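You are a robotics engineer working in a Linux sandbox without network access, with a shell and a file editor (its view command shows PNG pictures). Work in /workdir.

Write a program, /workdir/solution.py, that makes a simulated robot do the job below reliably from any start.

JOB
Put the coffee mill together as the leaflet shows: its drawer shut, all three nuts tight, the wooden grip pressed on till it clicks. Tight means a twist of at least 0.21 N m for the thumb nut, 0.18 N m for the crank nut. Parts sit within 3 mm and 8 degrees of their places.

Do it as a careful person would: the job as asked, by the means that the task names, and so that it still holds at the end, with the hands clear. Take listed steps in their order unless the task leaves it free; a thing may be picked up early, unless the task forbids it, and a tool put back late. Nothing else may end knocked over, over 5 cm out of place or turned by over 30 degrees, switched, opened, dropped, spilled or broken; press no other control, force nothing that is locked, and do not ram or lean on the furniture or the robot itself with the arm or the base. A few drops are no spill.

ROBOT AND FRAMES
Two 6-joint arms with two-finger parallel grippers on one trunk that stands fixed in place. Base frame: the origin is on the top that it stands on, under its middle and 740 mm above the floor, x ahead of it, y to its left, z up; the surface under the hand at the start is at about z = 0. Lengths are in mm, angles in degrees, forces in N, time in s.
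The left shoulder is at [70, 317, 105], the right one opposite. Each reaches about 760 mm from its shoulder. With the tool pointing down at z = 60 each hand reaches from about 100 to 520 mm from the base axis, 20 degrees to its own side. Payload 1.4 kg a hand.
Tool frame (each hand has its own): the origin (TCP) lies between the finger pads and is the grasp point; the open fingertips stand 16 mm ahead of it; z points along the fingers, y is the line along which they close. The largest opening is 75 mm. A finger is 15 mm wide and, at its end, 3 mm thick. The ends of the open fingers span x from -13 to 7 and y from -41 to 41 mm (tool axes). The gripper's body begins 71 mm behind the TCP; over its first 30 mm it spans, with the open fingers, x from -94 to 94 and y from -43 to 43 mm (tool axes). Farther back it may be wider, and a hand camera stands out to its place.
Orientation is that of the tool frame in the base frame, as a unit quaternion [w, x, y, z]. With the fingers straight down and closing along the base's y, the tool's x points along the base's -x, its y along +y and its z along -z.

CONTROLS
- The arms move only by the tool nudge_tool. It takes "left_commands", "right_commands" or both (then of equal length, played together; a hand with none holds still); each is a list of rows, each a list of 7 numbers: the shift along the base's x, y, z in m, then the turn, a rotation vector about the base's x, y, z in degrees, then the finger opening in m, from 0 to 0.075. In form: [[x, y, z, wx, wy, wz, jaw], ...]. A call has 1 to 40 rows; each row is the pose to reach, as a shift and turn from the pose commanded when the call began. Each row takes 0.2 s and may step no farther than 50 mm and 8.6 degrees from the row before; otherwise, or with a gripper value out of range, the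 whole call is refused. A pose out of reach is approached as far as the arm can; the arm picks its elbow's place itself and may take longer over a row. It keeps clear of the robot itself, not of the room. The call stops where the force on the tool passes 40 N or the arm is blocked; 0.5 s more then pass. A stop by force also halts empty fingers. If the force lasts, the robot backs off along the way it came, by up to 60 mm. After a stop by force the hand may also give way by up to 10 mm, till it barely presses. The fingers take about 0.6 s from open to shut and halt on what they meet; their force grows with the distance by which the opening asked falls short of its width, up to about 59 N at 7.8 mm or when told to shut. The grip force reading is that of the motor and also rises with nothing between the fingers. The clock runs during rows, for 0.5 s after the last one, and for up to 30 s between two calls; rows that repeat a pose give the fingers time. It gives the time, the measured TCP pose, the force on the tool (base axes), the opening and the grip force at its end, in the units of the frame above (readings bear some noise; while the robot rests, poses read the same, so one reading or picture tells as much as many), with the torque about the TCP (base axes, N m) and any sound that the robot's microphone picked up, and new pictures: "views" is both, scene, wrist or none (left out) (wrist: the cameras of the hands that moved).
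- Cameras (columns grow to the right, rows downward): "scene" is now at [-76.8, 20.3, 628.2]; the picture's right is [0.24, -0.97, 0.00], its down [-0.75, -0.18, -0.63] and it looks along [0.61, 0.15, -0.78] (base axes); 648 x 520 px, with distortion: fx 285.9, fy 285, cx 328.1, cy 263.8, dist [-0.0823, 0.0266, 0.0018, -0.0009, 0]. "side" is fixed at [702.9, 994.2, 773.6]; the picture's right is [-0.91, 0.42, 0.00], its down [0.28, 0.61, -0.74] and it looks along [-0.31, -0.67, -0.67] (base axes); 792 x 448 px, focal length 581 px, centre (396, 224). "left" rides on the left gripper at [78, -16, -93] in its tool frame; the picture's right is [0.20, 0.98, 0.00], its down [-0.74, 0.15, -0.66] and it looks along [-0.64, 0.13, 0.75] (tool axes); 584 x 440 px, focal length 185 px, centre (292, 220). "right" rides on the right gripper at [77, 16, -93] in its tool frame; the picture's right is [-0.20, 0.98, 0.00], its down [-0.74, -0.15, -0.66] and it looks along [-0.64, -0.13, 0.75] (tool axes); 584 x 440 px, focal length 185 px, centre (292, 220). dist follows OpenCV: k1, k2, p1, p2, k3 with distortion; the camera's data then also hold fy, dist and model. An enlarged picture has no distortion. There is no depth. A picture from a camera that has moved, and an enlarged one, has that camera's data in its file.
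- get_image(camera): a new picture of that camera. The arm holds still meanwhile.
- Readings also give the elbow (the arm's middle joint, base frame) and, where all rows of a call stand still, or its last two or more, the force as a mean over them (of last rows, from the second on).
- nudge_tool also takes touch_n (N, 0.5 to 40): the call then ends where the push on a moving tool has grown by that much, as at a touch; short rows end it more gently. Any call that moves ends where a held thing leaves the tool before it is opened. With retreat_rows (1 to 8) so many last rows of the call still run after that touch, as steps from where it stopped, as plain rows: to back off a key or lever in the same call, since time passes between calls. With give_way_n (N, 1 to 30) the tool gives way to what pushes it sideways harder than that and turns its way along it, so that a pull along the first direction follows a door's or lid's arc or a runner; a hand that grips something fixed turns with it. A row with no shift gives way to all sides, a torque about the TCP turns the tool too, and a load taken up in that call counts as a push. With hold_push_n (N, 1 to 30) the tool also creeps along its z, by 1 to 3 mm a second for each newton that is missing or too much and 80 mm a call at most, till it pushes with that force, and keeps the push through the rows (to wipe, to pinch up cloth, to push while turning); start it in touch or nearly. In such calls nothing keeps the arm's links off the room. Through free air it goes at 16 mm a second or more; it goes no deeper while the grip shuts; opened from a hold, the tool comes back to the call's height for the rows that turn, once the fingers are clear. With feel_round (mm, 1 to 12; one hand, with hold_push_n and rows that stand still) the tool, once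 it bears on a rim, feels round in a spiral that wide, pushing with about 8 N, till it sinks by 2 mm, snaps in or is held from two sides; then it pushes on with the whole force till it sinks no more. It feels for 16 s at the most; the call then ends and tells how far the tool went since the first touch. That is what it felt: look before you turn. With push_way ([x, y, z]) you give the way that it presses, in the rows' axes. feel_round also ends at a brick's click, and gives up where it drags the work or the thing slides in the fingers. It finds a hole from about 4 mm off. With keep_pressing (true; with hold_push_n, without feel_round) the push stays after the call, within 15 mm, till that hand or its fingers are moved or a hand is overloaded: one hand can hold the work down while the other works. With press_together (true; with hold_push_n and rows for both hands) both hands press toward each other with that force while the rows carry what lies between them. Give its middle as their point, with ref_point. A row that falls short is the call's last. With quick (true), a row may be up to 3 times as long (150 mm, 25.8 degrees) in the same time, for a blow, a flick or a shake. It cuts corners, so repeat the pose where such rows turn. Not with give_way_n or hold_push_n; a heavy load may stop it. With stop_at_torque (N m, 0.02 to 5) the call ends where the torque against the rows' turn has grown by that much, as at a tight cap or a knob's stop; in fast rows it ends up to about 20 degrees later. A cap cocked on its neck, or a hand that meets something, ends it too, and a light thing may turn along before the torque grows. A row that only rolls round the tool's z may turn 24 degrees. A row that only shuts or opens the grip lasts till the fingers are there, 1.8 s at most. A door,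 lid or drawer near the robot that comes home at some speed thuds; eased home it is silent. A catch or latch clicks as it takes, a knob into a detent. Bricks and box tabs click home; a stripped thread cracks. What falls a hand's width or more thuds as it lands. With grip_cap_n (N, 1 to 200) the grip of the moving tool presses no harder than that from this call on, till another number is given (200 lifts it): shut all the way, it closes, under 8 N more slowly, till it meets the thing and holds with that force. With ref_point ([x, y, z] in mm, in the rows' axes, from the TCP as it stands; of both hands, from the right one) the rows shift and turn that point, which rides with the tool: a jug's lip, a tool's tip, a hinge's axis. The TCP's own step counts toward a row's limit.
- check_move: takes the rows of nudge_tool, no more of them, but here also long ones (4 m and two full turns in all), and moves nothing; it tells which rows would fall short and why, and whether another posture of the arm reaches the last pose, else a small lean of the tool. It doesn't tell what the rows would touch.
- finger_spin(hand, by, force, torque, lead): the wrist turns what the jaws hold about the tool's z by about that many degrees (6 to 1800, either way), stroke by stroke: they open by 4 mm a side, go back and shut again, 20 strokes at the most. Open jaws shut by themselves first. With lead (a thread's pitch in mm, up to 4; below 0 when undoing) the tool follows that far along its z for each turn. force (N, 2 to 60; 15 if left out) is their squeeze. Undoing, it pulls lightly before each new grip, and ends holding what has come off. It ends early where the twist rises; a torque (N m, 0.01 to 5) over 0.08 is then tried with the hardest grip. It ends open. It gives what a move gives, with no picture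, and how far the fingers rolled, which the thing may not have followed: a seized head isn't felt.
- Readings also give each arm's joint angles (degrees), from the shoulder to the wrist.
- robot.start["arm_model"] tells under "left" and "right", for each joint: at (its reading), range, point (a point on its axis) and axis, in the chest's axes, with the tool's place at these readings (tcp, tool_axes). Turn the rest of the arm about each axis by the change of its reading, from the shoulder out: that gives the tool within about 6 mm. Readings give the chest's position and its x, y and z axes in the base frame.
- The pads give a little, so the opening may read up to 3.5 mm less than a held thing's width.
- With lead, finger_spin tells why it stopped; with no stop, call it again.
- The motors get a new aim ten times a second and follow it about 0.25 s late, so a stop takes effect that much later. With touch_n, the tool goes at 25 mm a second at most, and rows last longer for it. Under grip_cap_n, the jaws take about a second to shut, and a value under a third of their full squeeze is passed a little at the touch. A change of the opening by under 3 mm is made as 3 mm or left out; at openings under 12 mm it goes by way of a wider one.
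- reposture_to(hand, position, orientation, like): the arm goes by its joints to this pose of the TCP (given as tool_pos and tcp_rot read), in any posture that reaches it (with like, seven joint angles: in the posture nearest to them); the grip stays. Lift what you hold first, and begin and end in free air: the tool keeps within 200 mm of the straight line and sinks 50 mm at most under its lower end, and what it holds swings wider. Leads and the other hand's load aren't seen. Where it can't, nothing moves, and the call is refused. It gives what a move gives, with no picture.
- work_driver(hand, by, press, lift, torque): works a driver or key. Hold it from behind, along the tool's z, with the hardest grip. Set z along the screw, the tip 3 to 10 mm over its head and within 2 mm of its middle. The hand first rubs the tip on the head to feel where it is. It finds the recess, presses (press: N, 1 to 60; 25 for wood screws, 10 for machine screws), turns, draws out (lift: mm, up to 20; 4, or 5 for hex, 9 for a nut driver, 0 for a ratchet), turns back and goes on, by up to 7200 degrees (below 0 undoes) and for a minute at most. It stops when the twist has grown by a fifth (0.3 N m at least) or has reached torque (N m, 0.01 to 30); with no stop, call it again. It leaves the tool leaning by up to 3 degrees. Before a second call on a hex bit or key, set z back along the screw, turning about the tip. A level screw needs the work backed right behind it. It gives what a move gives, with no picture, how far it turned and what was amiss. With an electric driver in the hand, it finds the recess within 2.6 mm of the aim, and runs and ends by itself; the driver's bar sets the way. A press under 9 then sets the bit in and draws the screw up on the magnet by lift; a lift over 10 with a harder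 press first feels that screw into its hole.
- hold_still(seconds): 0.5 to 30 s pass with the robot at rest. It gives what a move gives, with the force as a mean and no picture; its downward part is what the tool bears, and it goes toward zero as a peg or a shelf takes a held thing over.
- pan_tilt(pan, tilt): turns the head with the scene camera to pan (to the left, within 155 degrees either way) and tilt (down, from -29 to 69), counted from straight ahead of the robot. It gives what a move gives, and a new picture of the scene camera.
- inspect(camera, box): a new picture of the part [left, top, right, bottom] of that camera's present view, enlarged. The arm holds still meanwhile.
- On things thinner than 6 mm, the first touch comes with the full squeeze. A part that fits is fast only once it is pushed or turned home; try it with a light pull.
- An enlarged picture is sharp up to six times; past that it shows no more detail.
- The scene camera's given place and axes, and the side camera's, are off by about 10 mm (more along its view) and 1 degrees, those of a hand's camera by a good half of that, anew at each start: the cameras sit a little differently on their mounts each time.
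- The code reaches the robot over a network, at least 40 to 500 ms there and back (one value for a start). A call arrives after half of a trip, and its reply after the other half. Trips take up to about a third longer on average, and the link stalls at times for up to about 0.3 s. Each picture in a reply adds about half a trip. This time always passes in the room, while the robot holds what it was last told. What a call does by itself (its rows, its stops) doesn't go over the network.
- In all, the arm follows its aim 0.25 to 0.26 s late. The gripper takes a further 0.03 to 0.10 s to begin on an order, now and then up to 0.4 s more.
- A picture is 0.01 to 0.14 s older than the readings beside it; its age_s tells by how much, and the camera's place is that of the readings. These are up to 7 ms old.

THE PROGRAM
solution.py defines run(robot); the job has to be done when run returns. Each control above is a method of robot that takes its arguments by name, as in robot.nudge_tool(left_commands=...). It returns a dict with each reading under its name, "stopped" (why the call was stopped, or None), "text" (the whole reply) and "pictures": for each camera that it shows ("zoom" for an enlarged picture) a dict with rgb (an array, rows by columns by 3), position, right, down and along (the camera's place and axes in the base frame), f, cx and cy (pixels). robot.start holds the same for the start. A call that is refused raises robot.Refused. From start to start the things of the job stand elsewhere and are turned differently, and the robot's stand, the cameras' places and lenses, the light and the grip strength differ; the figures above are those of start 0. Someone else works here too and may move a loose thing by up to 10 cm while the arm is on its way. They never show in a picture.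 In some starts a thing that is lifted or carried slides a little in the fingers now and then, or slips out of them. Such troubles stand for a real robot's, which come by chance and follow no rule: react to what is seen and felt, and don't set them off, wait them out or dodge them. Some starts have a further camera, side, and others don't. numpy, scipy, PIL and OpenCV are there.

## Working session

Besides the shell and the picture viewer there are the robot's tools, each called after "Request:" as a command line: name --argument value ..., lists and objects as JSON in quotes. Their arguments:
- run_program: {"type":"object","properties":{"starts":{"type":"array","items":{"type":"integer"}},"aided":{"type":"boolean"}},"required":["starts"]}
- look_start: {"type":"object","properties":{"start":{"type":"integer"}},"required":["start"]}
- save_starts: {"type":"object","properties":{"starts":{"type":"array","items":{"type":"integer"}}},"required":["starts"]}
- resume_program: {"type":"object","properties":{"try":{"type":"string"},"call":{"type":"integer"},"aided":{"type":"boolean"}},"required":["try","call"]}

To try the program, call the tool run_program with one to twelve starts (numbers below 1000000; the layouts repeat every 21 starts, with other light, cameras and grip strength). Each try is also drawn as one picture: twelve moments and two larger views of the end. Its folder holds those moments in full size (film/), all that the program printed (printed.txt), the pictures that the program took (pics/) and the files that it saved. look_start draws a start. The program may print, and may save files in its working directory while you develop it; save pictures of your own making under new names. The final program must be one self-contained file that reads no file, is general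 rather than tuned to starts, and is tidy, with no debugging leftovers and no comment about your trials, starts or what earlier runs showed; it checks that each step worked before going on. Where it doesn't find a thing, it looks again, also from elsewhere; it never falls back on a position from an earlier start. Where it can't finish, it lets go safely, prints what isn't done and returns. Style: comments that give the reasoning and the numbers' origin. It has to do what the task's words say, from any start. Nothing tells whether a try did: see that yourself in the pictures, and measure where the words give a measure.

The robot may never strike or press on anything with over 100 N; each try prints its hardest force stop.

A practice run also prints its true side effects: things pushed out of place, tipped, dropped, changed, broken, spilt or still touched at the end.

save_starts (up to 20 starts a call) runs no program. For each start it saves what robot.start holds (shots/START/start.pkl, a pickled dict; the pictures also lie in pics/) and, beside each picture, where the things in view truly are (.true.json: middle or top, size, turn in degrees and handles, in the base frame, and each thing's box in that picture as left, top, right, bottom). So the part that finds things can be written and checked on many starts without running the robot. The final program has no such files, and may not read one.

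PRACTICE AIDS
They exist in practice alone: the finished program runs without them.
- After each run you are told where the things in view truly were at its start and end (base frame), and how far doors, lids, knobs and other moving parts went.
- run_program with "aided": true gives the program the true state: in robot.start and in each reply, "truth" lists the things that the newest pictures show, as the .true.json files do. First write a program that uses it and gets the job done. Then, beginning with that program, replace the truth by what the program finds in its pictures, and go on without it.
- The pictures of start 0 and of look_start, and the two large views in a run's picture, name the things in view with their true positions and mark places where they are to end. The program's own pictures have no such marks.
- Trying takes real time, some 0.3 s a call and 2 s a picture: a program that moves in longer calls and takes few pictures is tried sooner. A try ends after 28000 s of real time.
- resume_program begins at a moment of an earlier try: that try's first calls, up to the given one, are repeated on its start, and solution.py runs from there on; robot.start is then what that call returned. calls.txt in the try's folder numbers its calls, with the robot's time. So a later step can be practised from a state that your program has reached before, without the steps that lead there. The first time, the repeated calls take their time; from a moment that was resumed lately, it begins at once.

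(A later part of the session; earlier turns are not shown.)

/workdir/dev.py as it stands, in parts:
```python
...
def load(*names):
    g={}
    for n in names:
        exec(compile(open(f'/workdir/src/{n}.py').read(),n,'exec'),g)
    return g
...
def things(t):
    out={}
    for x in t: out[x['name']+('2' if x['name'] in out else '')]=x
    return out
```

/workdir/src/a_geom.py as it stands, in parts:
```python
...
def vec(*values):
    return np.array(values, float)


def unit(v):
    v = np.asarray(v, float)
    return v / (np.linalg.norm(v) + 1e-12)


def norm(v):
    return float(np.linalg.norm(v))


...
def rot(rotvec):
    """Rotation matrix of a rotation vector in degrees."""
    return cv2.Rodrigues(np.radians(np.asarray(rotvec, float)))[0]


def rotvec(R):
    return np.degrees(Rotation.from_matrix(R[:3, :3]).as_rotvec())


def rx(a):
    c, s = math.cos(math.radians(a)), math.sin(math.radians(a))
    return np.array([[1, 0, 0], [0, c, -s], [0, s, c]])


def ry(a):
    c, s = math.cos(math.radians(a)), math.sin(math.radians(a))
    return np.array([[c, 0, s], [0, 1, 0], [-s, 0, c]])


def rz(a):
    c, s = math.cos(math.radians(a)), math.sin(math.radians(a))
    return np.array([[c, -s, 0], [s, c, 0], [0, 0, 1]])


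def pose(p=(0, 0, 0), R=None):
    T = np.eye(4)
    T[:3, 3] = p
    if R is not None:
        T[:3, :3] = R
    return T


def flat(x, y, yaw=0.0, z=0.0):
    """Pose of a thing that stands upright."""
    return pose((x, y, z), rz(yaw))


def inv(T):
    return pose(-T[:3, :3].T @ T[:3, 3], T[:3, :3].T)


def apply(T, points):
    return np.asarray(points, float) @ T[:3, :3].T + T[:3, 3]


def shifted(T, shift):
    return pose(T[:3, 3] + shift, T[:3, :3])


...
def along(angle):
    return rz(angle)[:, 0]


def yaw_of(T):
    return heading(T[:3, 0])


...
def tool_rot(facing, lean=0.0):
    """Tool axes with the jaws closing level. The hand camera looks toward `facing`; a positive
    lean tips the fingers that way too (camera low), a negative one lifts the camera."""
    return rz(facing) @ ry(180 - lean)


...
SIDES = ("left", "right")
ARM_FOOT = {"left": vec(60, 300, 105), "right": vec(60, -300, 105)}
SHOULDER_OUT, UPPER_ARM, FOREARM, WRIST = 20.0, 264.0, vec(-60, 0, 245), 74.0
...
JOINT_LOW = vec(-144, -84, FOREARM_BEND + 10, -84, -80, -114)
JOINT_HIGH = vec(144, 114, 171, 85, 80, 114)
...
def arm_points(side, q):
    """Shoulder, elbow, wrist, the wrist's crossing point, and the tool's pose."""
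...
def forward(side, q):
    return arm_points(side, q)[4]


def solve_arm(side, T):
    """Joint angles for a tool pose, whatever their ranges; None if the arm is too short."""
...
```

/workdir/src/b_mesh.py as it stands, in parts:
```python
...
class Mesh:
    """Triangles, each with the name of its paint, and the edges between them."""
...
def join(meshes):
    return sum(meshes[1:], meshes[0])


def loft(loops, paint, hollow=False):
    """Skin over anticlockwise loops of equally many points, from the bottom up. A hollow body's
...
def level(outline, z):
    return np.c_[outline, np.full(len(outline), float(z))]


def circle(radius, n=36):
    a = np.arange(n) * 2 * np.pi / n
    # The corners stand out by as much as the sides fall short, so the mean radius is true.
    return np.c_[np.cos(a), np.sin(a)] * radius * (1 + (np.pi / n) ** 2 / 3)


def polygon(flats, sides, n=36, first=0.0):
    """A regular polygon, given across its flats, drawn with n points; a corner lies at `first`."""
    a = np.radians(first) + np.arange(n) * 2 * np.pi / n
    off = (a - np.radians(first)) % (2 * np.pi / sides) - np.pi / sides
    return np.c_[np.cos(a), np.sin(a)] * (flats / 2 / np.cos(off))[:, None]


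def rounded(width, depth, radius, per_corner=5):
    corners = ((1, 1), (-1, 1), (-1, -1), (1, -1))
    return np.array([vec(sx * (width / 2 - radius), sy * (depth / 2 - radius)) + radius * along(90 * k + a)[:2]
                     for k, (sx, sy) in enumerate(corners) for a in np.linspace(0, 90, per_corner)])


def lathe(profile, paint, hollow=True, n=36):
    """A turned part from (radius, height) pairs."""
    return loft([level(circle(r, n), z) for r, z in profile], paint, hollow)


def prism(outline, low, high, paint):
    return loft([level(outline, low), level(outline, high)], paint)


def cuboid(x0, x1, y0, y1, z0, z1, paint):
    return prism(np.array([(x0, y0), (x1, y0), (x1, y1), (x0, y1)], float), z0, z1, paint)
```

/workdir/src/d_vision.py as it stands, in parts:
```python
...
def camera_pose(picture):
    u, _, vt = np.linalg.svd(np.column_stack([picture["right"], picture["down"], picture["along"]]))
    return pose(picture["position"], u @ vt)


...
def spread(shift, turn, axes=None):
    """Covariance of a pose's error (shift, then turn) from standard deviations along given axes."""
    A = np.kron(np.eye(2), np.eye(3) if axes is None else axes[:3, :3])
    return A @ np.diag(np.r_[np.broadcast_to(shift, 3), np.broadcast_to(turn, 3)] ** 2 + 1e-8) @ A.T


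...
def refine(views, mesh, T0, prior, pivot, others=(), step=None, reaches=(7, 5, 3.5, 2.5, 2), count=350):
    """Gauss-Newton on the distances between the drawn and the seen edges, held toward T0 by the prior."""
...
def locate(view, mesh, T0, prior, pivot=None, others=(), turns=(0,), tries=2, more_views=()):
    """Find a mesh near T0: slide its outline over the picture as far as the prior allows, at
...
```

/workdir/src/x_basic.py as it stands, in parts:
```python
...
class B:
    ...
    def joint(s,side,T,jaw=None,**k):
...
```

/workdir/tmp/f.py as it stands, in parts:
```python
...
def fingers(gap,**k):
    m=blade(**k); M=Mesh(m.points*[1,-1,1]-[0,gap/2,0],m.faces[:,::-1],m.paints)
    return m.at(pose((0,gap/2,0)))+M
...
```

```bash
cd /workdir
cat > tmp/t.py <<'E'
from dev import *
V={k:pickle.load(open('runs/005_start7/p%03d.pkl'%k,'rb')) for k in range(45)}
for k in (0,1,2,8,16,33):
    p=V[k]; print(k,p['tag'],{a:np.round(p[a],3) if not isinstance(p[a],str) else p[a] for a in p if a not in('rgb','truth','T','q','gap','tag')})
th=things(V[0]['truth'])
for k in range(1,17):
    p=V[k]; t=th.get(p['tag'][1]); 
    if t is None: continue
    d=np.array(t['centre'])-p['position']; z=d@p['along']; print(k,round(p['f']),np.round([p['cx']+p['f']*(d@p['right'])/z,p['cy']+p['f']*(d@p['down'])/z]),np.round([(d@p['right'])/z,(d@p['down'])/z],2),end=' | ')
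s=pickle.load(open('shots/0/start.pkl','rb')); print(); print(list(s)); print(s['text'][:1500])
E
./py tmp/t.py; head -12 runs/007_start9/calls.txt | cut -c1-200
```

```text
0 ('scene', '') {'position': array([-80.4,  23.1, 621.2]), 'right': array([ 0.28, -0.96,  0.  ]), 'down': array([-0.78, -0.23, -0.58]), 'along': array([ 0.56,  0.16, -0.81]), 'f': np.float64(367.9), 'cx': np.float64(328.1), 'cy': np.float64(263.8), 'fy': np.float64(366.8), 'dist': array([-0.08,  0.03,  0.  , -0.  ,  0.  ]), 'model': 'radial', 'age_s': np.float64(0.036)}
1 ('scene', 'mill case') {'position': array([-80.3,  23.1, 621.2]), 'right': array([ 0.28, -0.96,  0.  ]), 'down': array([-0.78, -0.23, -0.58]), 'along': array([ 0.56,  0.16, -0.81]), 'f': np.float64(2053.1), 'cx': np.float64(360.4), 'cy': np.float64(468.6), 'age_s': np.float64(0.034)}
2 ('scene', 'grounds drawer') {'position': array([-80.3,  23.1, 621.2]), 'right': array([ 0.28, -0.96,  0.  ]), 'down': array([-0.78, -0.23, -0.58]), 'along': array([ 0.56,  0.16, -0.81]), 'f': np.float64(2084.7), 'cx': np.float64(868.0), 'cy': np.float64(970.1), 'age_s': np.float64(0.043)}
8 ('scene', 'red hopper') {'position': array([-80.3,  23.1, 621.2]), 'right': array([ 0.28, -0.96,  0.  ]), 'down': array([-0.78, -0.23, -0.58]), 'along': array([ 0.56,  0.16, -0.81]), 'f': np.float64(2137.8), 'cx': np.float64(669.8), 'cy': np.float64(780.5), 'age_s': np.float64(0.016)}
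16 ('scene', 'wooden crank grip') {'position': array([-80.3,  23.1, 621.2]), 'right': array([ 0.28, -0.96,  0.  ]), 'down': array([-0.78, -0.23, -0.58]), 'along': array([ 0.56,  0.16, -0.81]), 'f': np.float64(2176.3), 'cx': np.float64(1.2), 'cy': np.float64(428.6), 'age_s': np.float64(0.026)}
33 ('left', 'self', 75) {'position': array([178.2, 250.7, 221.6]), 'right': array([ 0.9 ,  0.41, -0.13]), 'down': array([ 0.19, -0.1 ,  0.98]), 'along': array([ 0.39, -0.91, -0.17]), 'f': np.float64(470.6), 'cx': np.float64(259.0), 'cy': np.float64(178.1), 'age_s': np.float64(0.017)}
1 2053 [324. 262.] [-0.02 -0.1 ] | 2 2085 [336. 278.] [-0.26 -0.33] | 3 2172 [328. 264.] [-0.19 -0.08] | 4 2008 [321. 261.] [ 0.12 -0.  ] | 5 2181 [327. 259.] [-0.16  0.05] | 6 2168 [319. 265.] [ 0.13 -0.14] | 7 2174 [321. 256.] [0.06 0.19] | 8 2138 [330. 269.] [-0.16 -0.24] | 9 2135 [335. 267.] [-0.33 -0.11] | 10 2109 [311. 246.] [0.26 0.31] | 11 2154 [316. 256.] [0.26 0.12] | 12 2166 [330. 256.] [-0.24  0.12] | 13 2112 [306. 261.] [ 0.4 -0. ] | 14 2157 [332. 261.] [-0.29  0.  ] | 15 2174 [325. 256.] [-0.06  0.19] | 16 2176 [320. 263.] [ 0.15 -0.08] | 
['stopped', 'text', 'clock', 'left_tool_pos', 'left_tcp_rot', 'left_force', 'left_torque', 'left_finger_gap', 'left_grasp_force', 'left_joint angles', 'left_elbow', 'right_tool_pos', 'right_tcp_rot', 'right_force', 'right_torque', 'right_finger_gap', 'right_grasp_force', 'right_joint angles', 'right_elbow', 'chest position', 'chest axes', 'head pan, tilt', 'pictures', 'arm_model']
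clock: 0.0
left_tool_pos: [158.3, 539.8, 132.1]
left_tcp_rot: [-0.003, -0.002, 1.0, 0.004]
left_force: [0.6, 1.4, -0.3]
left_torque: [0.0, 0.02, 0.01]
left_finger_gap: 75.0
left_grasp_force: 0.1
left_joint angles: [-59.0, 1.2, 0.0, 101.9, 76.6, 90.5, -58.8]
left_elbow: [73.0, 322.0, 369.2]
right_tool_pos: [389.0, -219.0, 130.9]
right_tcp_rot: [0.003, 0.003, 1.0, 0.002]
right_force: [-0.5, -0.6, 0.3]
right_torque: [0.03, -0.03, 0.01]
right_finger_gap: 75.0
right_grasp_force: 0.1
right_joint angles: [12.1, 24.5, 0.0, 73.4, 81.8, 89.9, 12.5]
right_elbow: [186.0, -273.0, 344.9]
chest position: [-0.0, -0.1, 105.1]
chest axes: [[1.0, 0.0, 0.0], [0.0, 1.0, 0.0], [0.0, 0.0, 1.0]]
head pan, tilt: [13.7, 50.9]
1 1.0 s nudge_tool
2 2.6 s nudge_tool
3 6.2 s nudge_tool
4 7.4 s nudge_tool
5 9.4 s nudge_tool
6 9.9 s get_image
7 12.2 s nudge_tool
8 12.7 s get_image
9 15.0 s nudge_tool
10 15.5 s get_image
11 17.2 s nudge_tool
12 18.6 s nudge_tool
```

```bash
cd /workdir && cat > tmp/t.py <<'E'
from dev import *
g=load('a_geom','b_mesh','d_vision'); globals().update(g)
np.set_printoptions(precision=5)
V={k:pickle.load(open('runs/005_start7/p%03d.pkl'%k,'rb')) for k in (0,1,33,34)}
print(V[1]['right'],V[33]['right'],V[33]['position'],V[0]['dist'])
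np.set_printoptions(precision=3)
for side in SIDES:
    M=[]
    for s in range(20):
        st=pickle.load(open(f'shots/{s}/start.pkl','rb')); w=list(st[side+'_tcp_rot'])
        T=pose(st[side+'_tool_pos'],Rotation.from_quat(w[1:]+w[:1]).as_matrix())
        m=inv(T)@camera_pose(st['pictures'][side]); M.append(np.r_[m[:3,3],rotvec(m),st['pictures'][side]['f']])
    print(side,np.mean(M,0),np.std(M,0))
for s in range(20):
    st=pickle.load(open(f'shots/{s}/start.pkl','rb')); print(s,np.round(st['left_tool_pos']),np.round(st['right_tool_pos']),st['head pan, tilt'],st['chest position'],round(st['pictures']['scene']['f']),list(st['pictures']))
E
./py tmp/t.py; ./py tmp/t2.py | tail -2; ./py tmp/t3.py
```

```text
[ 0.2787 -0.9604  0.    ] [ 0.904   0.4069 -0.1318] [178.2 250.7 221.6] [-0.0823  0.0266  0.0018 -0.0009  0.    ]
left [ 77.287 -16.162 -93.528 -34.369 -27.93   74.713 185.3  ] [0.547 0.485 0.596 0.061 0.081 0.066 0.   ]
right [ 77.381  16.122 -93.251 -29.482 -36.237  96.794 185.3  ] [0.52  0.253 0.437 0.063 0.075 0.071 0.   ]
0 [158. 540. 132.] [ 389. -219.  131.] [13.7, 50.9] [-0.0, -0.1, 105.1] 286 ['scene', 'right', 'left', 'side']
1 [400. 296. 111.] [ 388. -220.  131.] [26.6, 46.8] [0.1, -0.0, 104.8] 324 ['scene', 'right', 'left', 'side']
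2 [398. 298. 132.] [ 293. -376.  131.] [24.6, 49.0] [0.0, 0.2, 105.1] 275 ['scene', 'right', 'left', 'side']
3 [399. 298. 132.] [ 399. -298.  131.] [33.1, 65.3] [0.1, -0.0, 104.9] 267 ['scene', 'right', 'left', 'side']
4 [398. 298. 131.] [ 389. -219.  131.] [-5.7, 54.5] [0.1, -0.0, 105.0] 362 ['scene', 'right', 'left', 'side']
5 [399. 298. 125.] [ 388. -220.  131.] [10.6, 55.2] [0.1, -0.2, 105.1] 282 ['scene', 'right', 'left', 'side']
6 [398. 298. 135.] [ 387. -220.  131.] [17.1, 58.1] [0.1, -0.1, 105.0] 303 ['scene', 'right', 'left', 'side']
7 [397. 298. 132.] [ 398. -298.  131.] [16.2, 54.4] [-0.1, -0.0, 105.0] 368 ['scene', 'right', 'left', 'side']
8 [399. 298. 123.] [ 398. -298.  131.] [9.5, 55.9] [-0.0, 0.1, 104.9] 340 ['scene', 'right', 'left', 'side']
9 [399. 298. 129.] [ 399. -298.  131.] [24.7, 61.5] [-0.0, 0.3, 105.0] 281 ['scene', 'right', 'left', 'side']
10 [398. 298. 132.] [ 389. -219.  131.] [13.8, 53.5] [-0.1, 0.1, 105.0] 330 ['scene', 'right', 'left', 'side']
11 [398. 298. 135.] [ 399. -298.  131.] [11.2, 60.9] [-0.1, -0.1, 105.1] 331 ['scene', 'right', 'left', 'side']
12 [399. 298. 129.] [ 399. -298.  131.] [12.5, 63.2] [0.3, 0.2, 105.0] 281 ['scene', 'right', 'left', 'side']
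13 [398. 298. 134.] [ 388. -220.  131.] [33.9, 59.8] [0.1, -0.0, 105.0] 293 ['scene', 'right', 'left', 'side']
14 [399. 298. 133.] [ 387. -220.  132.] [-6.3, 57.3] [-0.0, -0.0, 105.1] 366 ['scene', 'right', 'left', 'side']
15 [399. 298. 131.] [ 399. -298.  131.] [-28.8, 60.0] [-0.1, 0.1, 105.0] 358 ['scene', 'right', 'left', 'side']
16 [399. 298. 131.] [ 399. -298.  130.] [28.3, 60.7] [0.0, 0.1, 105.0] 284 ['scene', 'right', 'left', 'side']
17 [399. 298. 120.] [ 397. -298.  131.] [14.8, 62.0] [0.0, -0.1, 105.0] 313 ['scene', 'right', 'left', 'side']
18 [397. 298. 132.] [ 398. -298.  131.] [-6.8, 60.6] [-0.1, -0.1, 105.3] 267 ['scene', 'right', 'left', 'side']
19 [399. 298. 127.] [ 390. -219.  130.] [1.0, 57.2] [-0.0, 0.2, 105.1] 331 ['scene', 'right', 'left', 'side']
0.79 0.71 0.87 0.66 0.71 0.77 0.84 0.75 0.78 0.69 0.72 0.84 0.45 0.73 0.84 0.47 0.76 0.83 0.69 0.75 0.72 0.66 0.78 0.79 0.79 0.75 0.77 0.70 0.76 0.77 0.72 0.43 0.45 0.23 0.76 0.49 0.75 0.77 0.69 0.63 0.79 0.79 0.74 0.74 0.73 0.70 0.75 0.84 0.72 0.63 
W=150.87 F=-79.68 Bk=57.08 hb=13.76 bw=131.65 bf=-54.93 bb=54.79 tf=-60.05 tb=59.92 z0=81.09 z1=88.56 rr=6.05 hexf=37.13 hz=78.92 dw=60.66 dh=54.04 sx=60.01 sr=3.89 rb=7.86 rh=4.25 zb=81.21 lz0=64.65 lz1=75.27 lw=50.25 | cover [0.63 0.76 0.88]
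outer burr: f=34.72 h=20.34 b=13.80 b0=14.17 | cover [0.78 0.78 0.78]
     [-0.7   0.83 -0.06] [-0.01 -0.02  0.56]
thrust washer: r=9.54 h=7.05 b=5.18 | cover [0.79 0.79 0.79]
     [ 0.2  -0.24  0.01] [ 0.01 -0.    0.05]
cone burr: r=13.04 h0=4.78? rt=7.94 b=4.64 | cover [0.68 0.68 0.68]
     [-0.03 -0.13 -0.02] [0.01 0.   0.  ]
spindle sleeve: r=8.91 h=27.25 b=4.69 | cover [0.87 0.87 0.87]
     [ 0.17 -1.   -0.08] [-0.01  0.04 -0.1 ]
hopper cover: r=29.01 h0=7.49 r0=23.59 b=4.79 | cover [0.73 0.73 0.73]
     [0.64 0.6  0.01] [ 0.11  0.04 -0.01]
notched grind ring: r=18.45 h=10.37 b=4.91 | cover [0.66 0.66 0.66]
     [-0.21  0.04 -0.03] [ 0.01  0.01 -0.09]
lock ring: r=12.96 h=6.55 b=4.79 | cover [0.86 0.86 0.86]
     [ 0.15 -0.12 -0.07] [-0.    0.01 -0.01]
thumb nut: r=14.33 h0=3.46 r0=8.00? b=4.40 | cover [0.69 0.69 0.69]
     [-1.57  1.93 -0.06] [ 0.   -0.    0.06]
crank nut: r=13.71 h0=15.38 r1=10.00? h1=18.00? | cover [0.68 0.68 0.68]
     [1.16 0.85 0.04] [-0.02  0.02  0.15]
red hopper: rf=28.80 hf=5.24 r0=25.14 h1=21.99? r1=28.10 r2=29.07 h=58.28 ri=25.50 lw=14.84 lh=5.27 lx=60.25 b=4.94 | cover [0.84 0.84 0.84]
     [-2.06  0.34  0.11] [-0.11  0.1  -0.54]
crank arm: L=70.17 r0=11.77 h0=13.56 sq=7.24 w=6.96 ha=10.41 r1=10.84 h1=9.72 rp=3.98 | cover [0.63 0.63 0.63]
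     [-1.24 -0.55 -0.01] [ 0.02  0.01 -0.42]
grounds drawer: w=25.93 L=95.89 h=35.02 t=3.66 fw=35.04 ft=7.24 kz=23.35 kl=22.78 k0=5.54 k1=8.86 fl=3.00? | cover [0.76 0.76 0.76]
     [1.85 0.52 0.01] [ 0.03 -0.04 -0.69]
steel spindle: bw=60.42 bh=19.05 rc=8.04 zc=23.17 sq=5.88 zs=134.76 rt=2.94 rr=1.91 | cover [0.79 0.79 0.79]
     [-3.56  2.11  0.12] [-0.27  0.3   0.44]
wooden crank grip: r0=11.96 h1=20.74 r1=11.96 r2=13.86 h2=27.97? r3=12.82 h3=33.95 r4=5.13? b=3.58 | cover [0.72 0.72 0.72]
     [-0.03  0.23 -0.98] [13.2   1.55 -0.85]
```

```bash
cd /workdir && cat > tmp/t.py <<'E'
from dev import *
g=load('a_geom','b_mesh','d_vision'); globals().update(g)
np.set_printoptions(precision=3)
def d(m): return np.r_[m[:3,3],rotvec(m)]
for st in (3,9,10,13):
    A=[];B=[];C=[]
    for f in sorted(glob.glob(f'runs/004_start{st}/p0*.pkl')):
        p=pickle.load(open(f,'rb'))
        if p['tag'][0]!='left': continue
        T=p['T']['left']; F=forward('left',p['q']['left']); Cm=camera_pose(p)
        A.append(d(inv(T)@Cm)); B.append(d(inv(F)@Cm)); C.append(d(inv(T)@F))
    print(st,len(A),'read-cam',np.mean(A,0)[:3],np.std(A,0),'\n   fk-cam',np.mean(B,0)[:3],np.std(B,0),'\n   read-fk',np.mean(C,0),np.std(C,0))
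E
./py tmp/t.py
```

```text
3 12 read-cam [ 77.136 -16.342 -93.497] [0.301 0.42  0.305 0.063 0.08  0.048] 
   fk-cam [ 77.068 -16.308 -93.52 ] [0.318 0.398 0.221 0.056 0.09  0.048] 
   read-fk [ 0.099  0.004  0.041 -0.037  0.021  0.017] [0.242 0.163 0.178 0.062 0.059 0.067]
9 12 read-cam [ 77.442 -15.679 -93.711] [0.369 0.261 0.217 0.082 0.058 0.044] 
   fk-cam [ 77.43  -15.673 -93.658] [0.258 0.249 0.282 0.063 0.059 0.039] 
   read-fk [-0.003 -0.001 -0.068  0.012 -0.013 -0.019] [0.172 0.227 0.176 0.051 0.039 0.05 ]
10 12 read-cam [ 77.166 -16.319 -93.555] [0.446 0.496 0.394 0.079 0.062 0.089] 
   fk-cam [ 77.141 -16.367 -93.571] [0.463 0.512 0.355 0.066 0.067 0.099] 
   read-fk [-0.006  0.061 -0.012 -0.027 -0.015  0.022] [0.316 0.195 0.218 0.055 0.069 0.037]
13 12 read-cam [ 77.243 -16.231 -93.513] [0.274 0.211 0.183 0.098 0.081 0.082] 
   fk-cam [ 77.269 -16.216 -93.648] [0.257 0.197 0.176 0.063 0.084 0.063] 
   read-fk [-0.044  0.006  0.116 -0.012 -0.011 -0.002] [0.157 0.137 0.18  0.055 0.071 0.075]
```

```bash
cd /workdir && cat > src/c_parts.py <<'E'


# --------------------------------------------------------------------------------------
# The mill's parts. Sizes were measured by fitting these meshes to enlarged pictures.
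# A part's frame lies at the bottom of its bore, z up. For keeping clear of it, a part is a
# few upright blocks: (x, y, half length, half width, rounding, bottom, top).
# --------------------------------------------------------------------------------------

CASE_TOP, HEX_FLOOR, STUD_OUT, STUD_TOP = 89.0, 81.0, 60.0, 109.0
SPINDLE_FOOT, SPINDLE_LENGTH, SQUARE_TOP = 67.0, 141.0, 128.0
CRANK_THROW = 70.0


def post(radius, low, high, x=0.0, y=0.0):
    return x, y, 0, 0, radius, low, high


def slab(x0, x1, y0, y1, low, high, rounding=0.0):
    return (x0 + x1) / 2, (y0 + y1) / 2, (x1 - x0) / 2 - rounding, (y1 - y0) / 2 - rounding, rounding, low, high


def ring(radius, height, paint):
    return lathe([(radius, 0), (radius, height), (4.8, height), (4.8, 0)], paint)


def stadium(x0, x1, radius):
    return np.array([vec(x, 0) + radius * along(a + turn)[:2] for x, turn in ((x1, 0), (x0, 180))
                     for a in np.linspace(-90, 90, 13)])


def case_mesh():
    plate = rounded(156, 120, 6)
    recess = polygon(37.1, 6, 6)[[0, 1, 1, 1, 1, 2, 2, 2, 2, 3, 3, 4, 4, 4, 4, 5, 5, 5, 5, 0]] + plate * 1e-5
    stud = lathe([(3.9, CASE_TOP), (3.9, STUD_TOP - 1), (2.9, STUD_TOP)], "steel", False, 24)
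    return join([cuboid(-75.5, 75.5, -79.7, 63.7, 0, 14, "plinth"),
                 cuboid(-65.8, -30.3, -54.9, 54.9, 14, 54, "walnut"), cuboid(30.3, 65.8, -54.9, 54.9, 14, 54, "walnut"),
                 cuboid(-65.8, 65.8, -54.9, 54.9, 54, 79, "walnut"), cuboid(-25, 25, -55.4, -54.9, 64.8, 75.3, "label"),
                 loft([level(plate, 81.2), level(plate, CASE_TOP), level(recess, CASE_TOP), level(recess, 79)], "walnut", True),
                 lathe([(7.9, 81), (7.9, 81.2), (4.25, 81.2), (4.25, 81)], "steel"),
                 stud.at(flat(STUD_OUT, 0)), stud.at(flat(-STUD_OUT, 0))])


def drawer_mesh():
    outer = np.array([(-26, 0), (26, 0), (26, 96), (-26, 96)], float)
    inner = np.array([(-22.3, 3.7), (22.3, 3.7), (22.3, 92.3), (-22.3, 92.3)])
    knob = lathe([(5.5, 0), (8.9, 18.5), (5.9, 22.5)], "brass", False, 24)
    return join([loft([level(outer, 0), level(outer, 35.5), level(inner, 35.5), level(inner, 3)], "beech"),
                 cuboid(-35, 35, -7, 0, 0, 44, "beech"), knob.at(pose((0, -7, 23), rx(90)))])


def hopper_mesh():
    cup = lathe([(28.9, 0), (28.9, 5.2), (25.1, 5.2), (28.1, 22), (29, 58.3), (25.5, 58.3), (23.5, 20), (20, 0)], "red")
    lug = prism(stadium(20, STUD_OUT, 14.9), 0, 5.2, "red") + lathe([(4.9, 5.2), (4.9, 5.21)], "red", False).at(flat(STUD_OUT, 0))
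    return join([cup, lug, lug.at(flat(0, 0, 180))])


def crank_mesh():
    hub, hole = circle(11.9, 32), polygon(7.2, 4, 32, 45) @ rz(45)[:2, :2]
    hole = polygon(7.2, 4, 32, 45)[np.arange(32) - 4]
    pin = lathe([(10.9, 0), (10.9, 10), (4, 10), (4, 28)], ["iron", "iron", "steel"], False)
    return join([loft([level(hub, 0), level(hub, 13.6), level(hole, 13.6), level(hole, 0)], "iron", True),
                 cuboid(9.6, CRANK_THROW - 8.4, -7, 7, 0, 10, "iron"), pin.at(flat(CRANK_THROW, 0))])


def spindle_mesh():
    return join([lathe([(4, 0), (4, 14), (8, 14), (8, 18)], "steel", False, 24),
                 prism(polygon(6, 4, 4, 45), 18, SQUARE_TOP, "steel"),
                 lathe([(3, SQUARE_TOP), (3, SPINDLE_LENGTH - 0.8), (2.2, SPINDLE_LENGTH)], "steel", False, 24)])


class Kind:
    """A sort of part. `period` is the turn after which it looks the same, 0 if it is round."""

    def __init__(self, name, mesh, blocks=None, period=0):
        self.name, self.mesh, self.period = name, mesh, period
        low, high = mesh.points.min(0), mesh.points.max(0)
        self.middle, self.height = (low + high) / 2, high[2]
        self.radius = float(np.linalg.norm(mesh.points[:, :2] - self.middle[:2], axis=1).max())
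        self.blocks = np.array(blocks or [post(self.radius, 0, self.height)], float)


CASE = Kind("mill case", case_mesh(), [slab(-76, 76, -80, 64, 0, 14), slab(-66, 66, -55, 55, 14, 81),
                                       slab(-78, 78, -60, 60, 81, CASE_TOP, 6),
                                       post(4, CASE_TOP, STUD_TOP, STUD_OUT), post(4, CASE_TOP, STUD_TOP, -STUD_OUT)], 360)
BLOCK = Kind("spindle's block", prism(rounded(60.4, 60.4, 2, 3), 0, 24, "beech"), [slab(-30, 30, -30, 30, 0, 24)], 90)
DRAWER = Kind("drawer", drawer_mesh(), [slab(-26, 26, 0, 96, 0, 36), slab(-35, 35, -7, 0, 0, 44), slab(-9, 9, -30, -7, 14, 32)], 360)
BURR = Kind("outer burr", loft([level(polygon(35.4, 6), 0), level(polygon(35.4, 6), 21), level(circle(13.9), 21),
                                level(circle(14.1), 0)], "steel", True), period=60)
SPINDLE = Kind("spindle", spindle_mesh(), [post(8, 14, 18), post(4.5, 0, SPINDLE_LENGTH)], 90)
WASHER = Kind("thrust washer", ring(9.5, 8, "bronze"))
CONE = Kind("cone burr", lathe([(12, 0), (12, 4.8), (8, 22), (4.8, 22), (4.8, 0)], "steel"))
SLEEVE = Kind("sleeve", ring(9, 27, "white"))
HOPPER = Kind("hopper", hopper_mesh(), [post(29, 0, 58.5), slab(-75, 75, -15, 15, 0, 5.2, 15)], 180)
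THUMB_NUT = Kind("thumb nut", lathe([(8, 0), (8, 3.5), (14.4, 3.5), (14.4, 15), (4.4, 15), (4.4, 0)], "black"))
COVER = Kind("hopper cover", lathe([(23.7, 0), (23.7, 7), (29, 7), (29, 16), (4.8, 16), (4.8, 0)], "black"))
GRIND_RING = Kind("grind ring", ring(18.5, 12, "brass"))
LOCK_RING = Kind("lock ring", ring(13, 8, "blue"))
CRANK = Kind("crank arm", crank_mesh(), [post(12, 0, 14), slab(0, CRANK_THROW, -7, 7, 0, 10),
                                         post(11, 0, 10, CRANK_THROW), post(4, 10, 28, CRANK_THROW)], 360)
CRANK_NUT = Kind("crank nut", lathe([(13.7, 0), (13.7, 15.3), (10, 18), (4, 20)], "steel", False))
GRIP = Kind("wooden grip", lathe([(3.8, 10), (3.8, 0), (12, 0), (12, 20.7), (13.9, 28), (12.8, 34), (5, 38)], "beech", False))

# --------------------------------------------------------------------------------------
# The hand, in the tool frame. A finger is a plate that widens and thickens toward its root:
# (z, front edge, back edge, thickness).
# --------------------------------------------------------------------------------------

FINGER = np.array([(-60, 6, -92, 30), (-52, 6, -66, 28), (-32, 5, -42, 18), (-10, 4.5, -25, 9), (10, 4.5, -11, 4),
                   (15, 3, -6, 2.5)])
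FINGER_TIP = vec(-1.5, 0, 15)


def finger_mesh(gap):
    """Both fingers at an opening."""
    loops = np.array([[(front, 0, z), (front, thick, z), (back, thick, z), (back, 0, z)] for z, front, back, thick in FINGER])
    one = loft(loops + (0, gap / 2, 0), "black")
    return one + Mesh(one.points * (1, -1, 1), one.faces[:, ::-1], one.paints)
E
sed -i 's/    hub, hole = circle(11.9, 32), polygon(7.2, 4, 32, 45) @ rz(45)\[:2, :2\]/    hub = circle(11.9, 32)/' src/c_parts.py
cat > src/e_bearings.py <<'E'


# --------------------------------------------------------------------------------------
# Calibration. The readings come from the motors, and the cameras sit a little off their
# given places. One Kalman filter learns all of that from pictures of the case and fingers.
# --------------------------------------------------------------------------------------

def gravity_torques(side, q):
    """Rough torques (N m) of the arm's own weight; the joints bend in proportion."""
    shoulder, elbow, wrist, cross, T = arm_points(side, q)
    places = np.array([(shoulder + elbow) / 2, (elbow + wrist) / 2, (wrist + cross) / 2, apply(T, (-40, 0, -100))])
    weights = vec(1.2, 0.9, 0.45, 0.9) * 9.81e-3
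    pitch_axis = rz(q[0])[:, 1]
    joints = ((shoulder, pitch_axis), (elbow, pitch_axis), (wrist, pitch_axis), (cross, T[:3, :3] @ along(-q[5])), (cross, T[:3, 2]))
    torques = np.zeros(6)
    for k, (point, axis) in enumerate(joints):
        moment = weights[min(k, 3):] @ (places[min(k, 3):] - point)
        torques[k + 1] = moment[0] * axis[1] - moment[1] * axis[0]
    return torques


def offset_pose(six):
    return pose(six[:3], rot(six[3:]))


def difference(A, B, pivot):
    """The step (shift, turn about the pivot) that takes B to A."""
    M = A @ inv(B)
    return np.r_[apply(M, pivot) - pivot, rotvec(M)]


class Bearings:
    """The filter's state: for each arm 6 joint offsets, 6 sags and 6 numbers of its camera's
    mount; 6 for the scene camera; and the case's x, y and yaw, which serves as the landmark."""

    ARM = {"left": 0, "right": 18}
    SCENE, PLACE = np.arange(36, 42), np.arange(42, 45)

    def __init__(self, mounts):
        self.mounts = mounts
        # The spreads are those that the robot's description gives. The sag (degrees per N m)
        # shows in the wrist's small motors; 0.45 was measured on its pitch.
        mean = np.r_[np.zeros(6), 0, 0, 0, 0.45, 0.35, 0, np.zeros(6)]
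        arm = np.r_[1.2, 1.0, 1.0, 1.3, 1.8, 3.0, 0, 0.08, 0.1, 0.1, 0.25, 0.2, 5, 5, 5, 0.4, 0.4, 0.4]
        self.x = np.r_[mean, mean, np.zeros(9)]
        self.P = np.diag(np.r_[arm, arm, 9, 9, 14, 0.8, 0.8, 0.8, 0, 0, 0] ** 2)

    def bend(self, side, q, x=None):
        own = (self.x if x is None else x)[self.ARM[side]:]
        return own[:6] + own[6:12] * gravity_torques(side, q)

    def tool(self, side, q, x=None):
        """Where the tool truly is when the joints read q."""
        return forward(side, q + self.bend(side, q, x))

    def reading_for(self, side, true_q):
        return true_q - self.bend(side, true_q - self.bend(side, true_q))

    def mount(self, side, x=None):
        first = self.ARM[side] + 12
        return self.mounts[side] @ offset_pose((self.x if x is None else x)[first:first + 6])

    def camera(self, name, given, x=None):
        """A camera's true pose; `given` is the scene camera's given pose, or an arm's joints."""
        if name == "scene":
            return given @ offset_pose((self.x if x is None else x)[self.SCENE])
        return self.tool(name, given, x) @ self.mount(name, x)

    def case(self, x=None):
        return flat(*(self.x if x is None else x)[self.PLACE])

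    def forget_case(self, T, shift, turn):
        """The case has moved, to about T."""
        self.x[self.PLACE] = T[0, 3], T[1, 3], yaw_of(T)
        self.P[self.PLACE], self.P[:, self.PLACE] = 0, 0
        self.loosen_case(shift, turn)

    def loosen_case(self, shift, turn):
        self.P[self.PLACE, self.PLACE] += vec(shift, shift, turn) ** 2

    def seeming(self, view, placed, pivot):
        """Where a thing at placed(x) should seem to be in this view, and how that changes with x."""
        def seems(x):
            return view.camera @ inv(self.camera(view.name, view.given, x)) @ placed(x)

        T = seems(self.x)
        own = self.SCENE if view.name == "scene" else self.ARM[view.name] + np.arange(18)
        H = np.zeros((6, len(self.x)))
        for k in np.r_[own, self.PLACE]:
            H[:, k] = difference(seems(self.x + 0.01 * np.eye(len(self.x))[k]), T, pivot) / 0.01
        return T, H

    def doubt(self, view, T, pivot):
        """Covariance of where a thing that truly is at T may seem to be."""
        H = self.seeming(view, lambda x: T, pivot)[1]
        return H @ self.P @ H.T + self.jitter(view, pivot)

    @staticmethod
    def jitter(view, pivot):
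        """What the filter can't explain: 0.3 mm and 0.1 degrees of the camera's pose in each picture."""
        lever = np.eye(6)
        lever[:3, 3:] = np.cross(np.eye(3), pivot - view.camera[:3, 3]).T * np.pi / 180
        return lever @ spread(0.3, 0.1) @ lever.T

    def learn(self, view, mesh, placed, others=(), noise=None, least=0.5):
        """Fit a mesh where placed(x) has it and take the result in. Gives the fit, or None."""
        pivot = apply(placed(self.x), mesh.points.mean(0))
        noise = self.jitter(view, pivot) if noise is None else noise
        before = self.x.copy()
        for again in (True, True, False):
            T, H = self.seeming(view, placed, pivot)
            S = H @ self.P @ H.T + noise
            if again and self.x is not None and np.array_equal(self.x, before):
                fit = locate(view, mesh, T, S, pivot, others, tries=4)
            else:
                fit = refine([view], mesh, T, S, pivot, others)
            if fit.cover < least or fit.count < 60 or fit.strain > 7:
                self.x = before
                return None
            gain = self.P @ H.T @ np.linalg.inv(S)
            self.x = self.x + gain @ fit.step
            # A long step isn't linear, so it is taken again from where it led.
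            if not again or norm(fit.step[:3]) * norm(fit.step[3:]) < 4:
                break
        self.P = self.P - gain @ (S - fit.covariance) @ gain.T
        return fit
E
cat > src/f_room.py <<'E'


# --------------------------------------------------------------------------------------
# Keeping clear. The arm is a heap of balls (x, y, z, radius); everything else is blocks.
# --------------------------------------------------------------------------------------

def finger_balls():
    balls = []
    for z in (14, 10, 5, 0, -6, -13, -21, -30, -40, -50):
        front, back, thick = (np.interp(z, FINGER[:, 0], FINGER[:, k]) for k in (1, 2, 3))
        radius = thick / 2
        count = int((front - back) / max(5, 1.5 * radius)) + 1
        balls += [(x, radius, z, radius) for x in np.linspace(back + 0.7 * radius, front - 0.7 * radius, count)]
    return np.array(balls + [(x, 16, -60, 12) for x in np.linspace(-84, -4, 6)])


FINGER_BALLS = finger_balls()
# The rack housing and the motor behind it, each with 3 mm to spare.
BODY_BALLS = np.array([(x, y, -74, 15) for x in np.linspace(-79, -9, 5) for y in np.linspace(-34, 34, 5)]
                      + [(-44, 0, z, 34) for z in (-100, -125, -150)] + [(-76, 0, -105, 20)])
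# What is always there: the head's pole, and the arms' columns and foot plates.
POLE = [post(45, 0, 70), post(28, 70, 700)]
FOOT = [post(52, 0, 150), slab(-40, 40, -103, 103, 0, 14)]


def hand_balls(gap, camera):
    one = FINGER_BALLS + (0, gap / 2, 0, 0)
    stalk = [(*(vec(-16, 0, -110) * (1 - share) + camera * share), 8) for share in np.linspace(0.1, 0.85, 7)]
    return np.vstack([one, one * (1, -1, 1, 1), BODY_BALLS, stalk, [(*(camera + (5, 0, -6)), 19)]])


def link_balls(side, q):
    """Balls of the upper arm, forearm and wrist, with 8 mm to spare; and the tool's pose."""
    shoulder, elbow, wrist, cross, T = arm_points(side, q)
    knee = elbow + rz(q[0]) @ ry(q[1] + q[2]) @ vec(FOREARM[0], 0, 55)
    steps = np.linspace(0, 1, 5)[:, None]
    centres = np.vstack([shoulder + (0.2 + 0.8 * steps) * (elbow - shoulder), knee + steps * (wrist - knee), (wrist + cross) / 2, cross])
    return np.c_[centres, [50] * 5 + [42] * 5 + [45, 45]], T


def placed_blocks(blocks, T):
    """Blocks in the base frame: x, y, cosine, sine, half length, half width, rounding, bottom, top."""
    blocks = np.asarray(blocks, float)
    centres = apply(T, np.c_[blocks[:, :2], np.zeros(len(blocks))])
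    return np.c_[centres[:, :2], np.tile(T[:2, 0], (len(blocks), 1)), blocks[:, 2:5], blocks[:, 5:] + T[2, 3]]


def gaps_to(blocks, balls):
    """The distance from each ball (rows) to each block (columns); below 0 they overlap."""
    dx, dy = balls[:, :1] - blocks[:, 0], balls[:, 1:2] - blocks[:, 1]
    u = np.abs(dx * blocks[:, 2] + dy * blocks[:, 3]) - blocks[:, 4]
    v = np.abs(dy * blocks[:, 2] - dx * blocks[:, 3]) - blocks[:, 5]
    aside = np.hypot(np.maximum(u, 0), np.maximum(v, 0)) + np.minimum(np.maximum(u, v), 0) - blocks[:, 6]
    above = np.maximum(blocks[:, 7] - balls[:, 2:3], balls[:, 2:3] - blocks[:, 8])
    return np.hypot(np.maximum(aside, 0), np.maximum(above, 0)) + np.minimum(np.maximum(aside, above), 0) - balls[:, 3:]


def least_gap(balls, others):
    return float((np.linalg.norm(balls[:, None, :3] - others[:, :3], axis=2) - balls[:, 3:] - others[:, 3]).min())


def balls_of(kind):
    """Balls that fill a part's blocks, for when it is carried."""
    balls = []
    for x, y, a, b, rounding, low, high in kind.blocks:
        half = vec(a + rounding, b + rounding, (high - low) / 2)
        radius = min(half.min(), 12)
        grid = [np.linspace(-h + radius, h - radius, math.ceil((h - radius) / max(radius, 6)) + 1) for h in half]
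        for u, v, w in itertools.product(*grid):
            out = math.hypot(u, v) / max(rounding - radius, 1e-6) if a == b == 0 else 0
            balls.append((x + u / max(out, 1), y + v / max(out, 1), (low + high) / 2 + w, radius))
    return np.array(balls)


class Room:
    """What one arm has to keep clear of, and paths through it."""

    def __init__(self, side, camera, blocks, other_arm, ground=None):
        self.side, self.camera, self.other_arm, self.ground = side, camera, other_arm, ground
        other = ARM_FOOT[SIDES[side == "left"]]
        self.blocks = np.vstack([placed_blocks(POLE, np.eye(4)), placed_blocks(FOOT, flat(*other[:2])), *blocks])
        self.own_foot = placed_blocks(FOOT, flat(*ARM_FOOT[side][:2]))
        self._hands = {}

    def at_joints(self, q, gap, load=None):
        """The least clearance of the arm at these true joint angles; `load` is balls in the tool frame."""
        if gap not in self._hands:
            self._hands[gap] = hand_balls(gap, self.camera)
        hand = self._hands[gap] if load is None else np.vstack([self._hands[gap], load])
        links, T = link_balls(self.side, q)
        hand = np.c_[apply(T, hand[:, :3]), hand[:, 3]]
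        balls = np.vstack([hand, links])
        reach = self.blocks[:, 4:7].sum(1) + 60
        near = ((self.blocks[:, :2] + reach[:, None] > balls[:, :2].min(0)) & (self.blocks[:, :2] - reach[:, None] < balls[:, :2].max(0))).all(1)
        gaps = [(balls[:, 2] - balls[:, 3]).min(), gaps_to(self.own_foot, hand).min() - 10, least_gap(hand[-40:], links[:4]) - 5]
        if near.any():
            gaps.append(gaps_to(self.blocks[near], balls).min())
        if self.other_arm is not None:
            gaps.append(least_gap(balls[::2], self.other_arm) - 15)
        if self.ground is not None:
            gaps.append((self.ground.room_at(balls[:, :2]) - balls[:, 3]).min())
        return float(min(gaps))

    def at(self, T, gap, load=None):
        """The clearance at a tool pose; -99 if it is out of reach."""
        q = solve_arm(self.side, T)
        return -99.0 if q is None or (q < JOINT_LOW).any() or (q > JOINT_HIGH).any() else self.at_joints(q, gap, load)

    def free_run(self, a, b, gap, load, margin):
        """Whether the straight run between two sets of joint angles keeps the margin."""
        # The most that any point of the arm moves, in mm for each degree of each joint.
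        travel = float(np.abs(b - a) @ vec(11, 11, 8, 5, 3.5, 2.2))
        done = 0.0
        while done < travel:
            clear = self.at_joints(a + (b - a) * done / travel, gap, load)
            if clear < margin:
                return False
            done += max(6.0, min(clear, 60) - margin / 2)
        return True

    def path(self, a, b, gap, load=None, margin=18):
        """Joint angles to pass through from a to b, or None. Grows a tree from each end."""
        # The ends may lie close to things, so each first rises to where the margin holds.
        ends = [self.way_out(q, gap, load, margin) for q in (a, b)]
        margin = min(margin, *(self.at_joints(end[-1], gap, load) - 1 for end in ends))
        if margin < 2:
            return None

        def free(p, q):
            return self.free_run(p, q, gap, load, margin)

        dice = np.random.default_rng(0)
        trees = [[[end[-1]]] for end in ends]
        way = [ends[0][-1], ends[1][-1]] if free(ends[0][-1], ends[1][-1]) else None
        for attempt in range(600):
            if way:
                break
            # Halfway and higher is tried first; later the guesses stray ever farther.
            guess = a + (b - a) * dice.uniform(-0.1, 1.1, 6) + dice.normal(0, min(8 + attempt, 40), 6) - vec(0, 20, 5, 15, 0, 0) * dice.uniform(0, 1.5)
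            guess = np.clip(guess, JOINT_LOW, JOINT_HIGH)
            if self.at_joints(guess, gap, load) < margin:
                continue
            grown = []
            for tree in trees:
                branch = min(tree, key=lambda branch: norm(branch[-1] - guess))
                if free(branch[-1], guess):
                    tree.append(branch + [guess])
                    grown.append(tree[-1])
            if len(grown) == 2:
                way = grown[0] + grown[1][-2::-1]
        if way is None:
            return None
        short = [way[0]]
        while len(way) > 1:
            way = way[next(k for k in range(len(way) - 1, 0, -1) if k == 1 or free(way[0], way[k])):]
            short.append(way[0])
        return ends[0][:-1] + short + ends[1][-2::-1]

    def way_out(self, q, gap, load, margin):
        """Short steps from q, each to more clearance, till the margin holds."""
        way, clear = [q], self.at_joints(q, gap, load)
        while clear < margin + 2 and len(way) < 12:
            T = forward(self.side, way[-1])
            inward = unit((ARM_FOOT[self.side] - T[:3, 3]) * (1, 1, 0))
            steps = [shifted(T, 8 * unit(d)) for d in (Z, -T[:3, 2], Z + inward, inward, Z - inward, Z + T[:3, 1], Z - T[:3, 1])]
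            gained, best = max(((self.at(step, gap, load), step) for step in steps), key=lambda pair: pair[0])
            if gained < clear + 0.3:
                break
            way.append(solve_arm(self.side, best))
            clear = gained
        return way
E
cat > tmp/t.py <<'E'
from dev import *
import time
g=load('a_geom','b_mesh','c_parts','d_vision','e_bearings','f_room'); globals().update(g)
print(len(FINGER_BALLS),len(hand_balls(40,vec(77,-16,-93))),[(k.name,len(balls_of(k))) for k in (DRAWER,HOPPER,SPINDLE,CRANK,COVER,WASHER)])
R=Room('left',vec(77,-16,-93),[placed_blocks(CASE.blocks,flat(350,300,30)),placed_blocks(SPINDLE.blocks,flat(350,300,0,67))],None)
a=solve_arm('left',pose((300,500,40),tool_rot(40,30))); b=solve_arm('left',pose((330,100,40),tool_rot(-40,30)))
t=time.time(); 
for i in range(200): R.at_joints(a,40)
print((time.time()-t)/200,R.at_joints(a,40),R.at_joints(b,40))
t=time.time(); p=R.path(a,b,40); print(time.time()-t,np.array(p))
E
./py tmp/t.py
```

```text
48 133 [('drawer', 61), ('hopper', 83), ('spindle', 16), ('crank arm', 22), ('hopper cover', 16), ('thrust washer', 4)]
0.00018785715103149413 25.315644347017916 25.315644347017773
0.06698203086853027 [[ 39.77  -4.8  131.41  23.38  -0.11  -0.2 ]
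 [ 17.03 -29.74 110.16 -19.19   5.5   -9.09]
 [-35.99   0.45 126.39  23.23   2.     3.47]]
```

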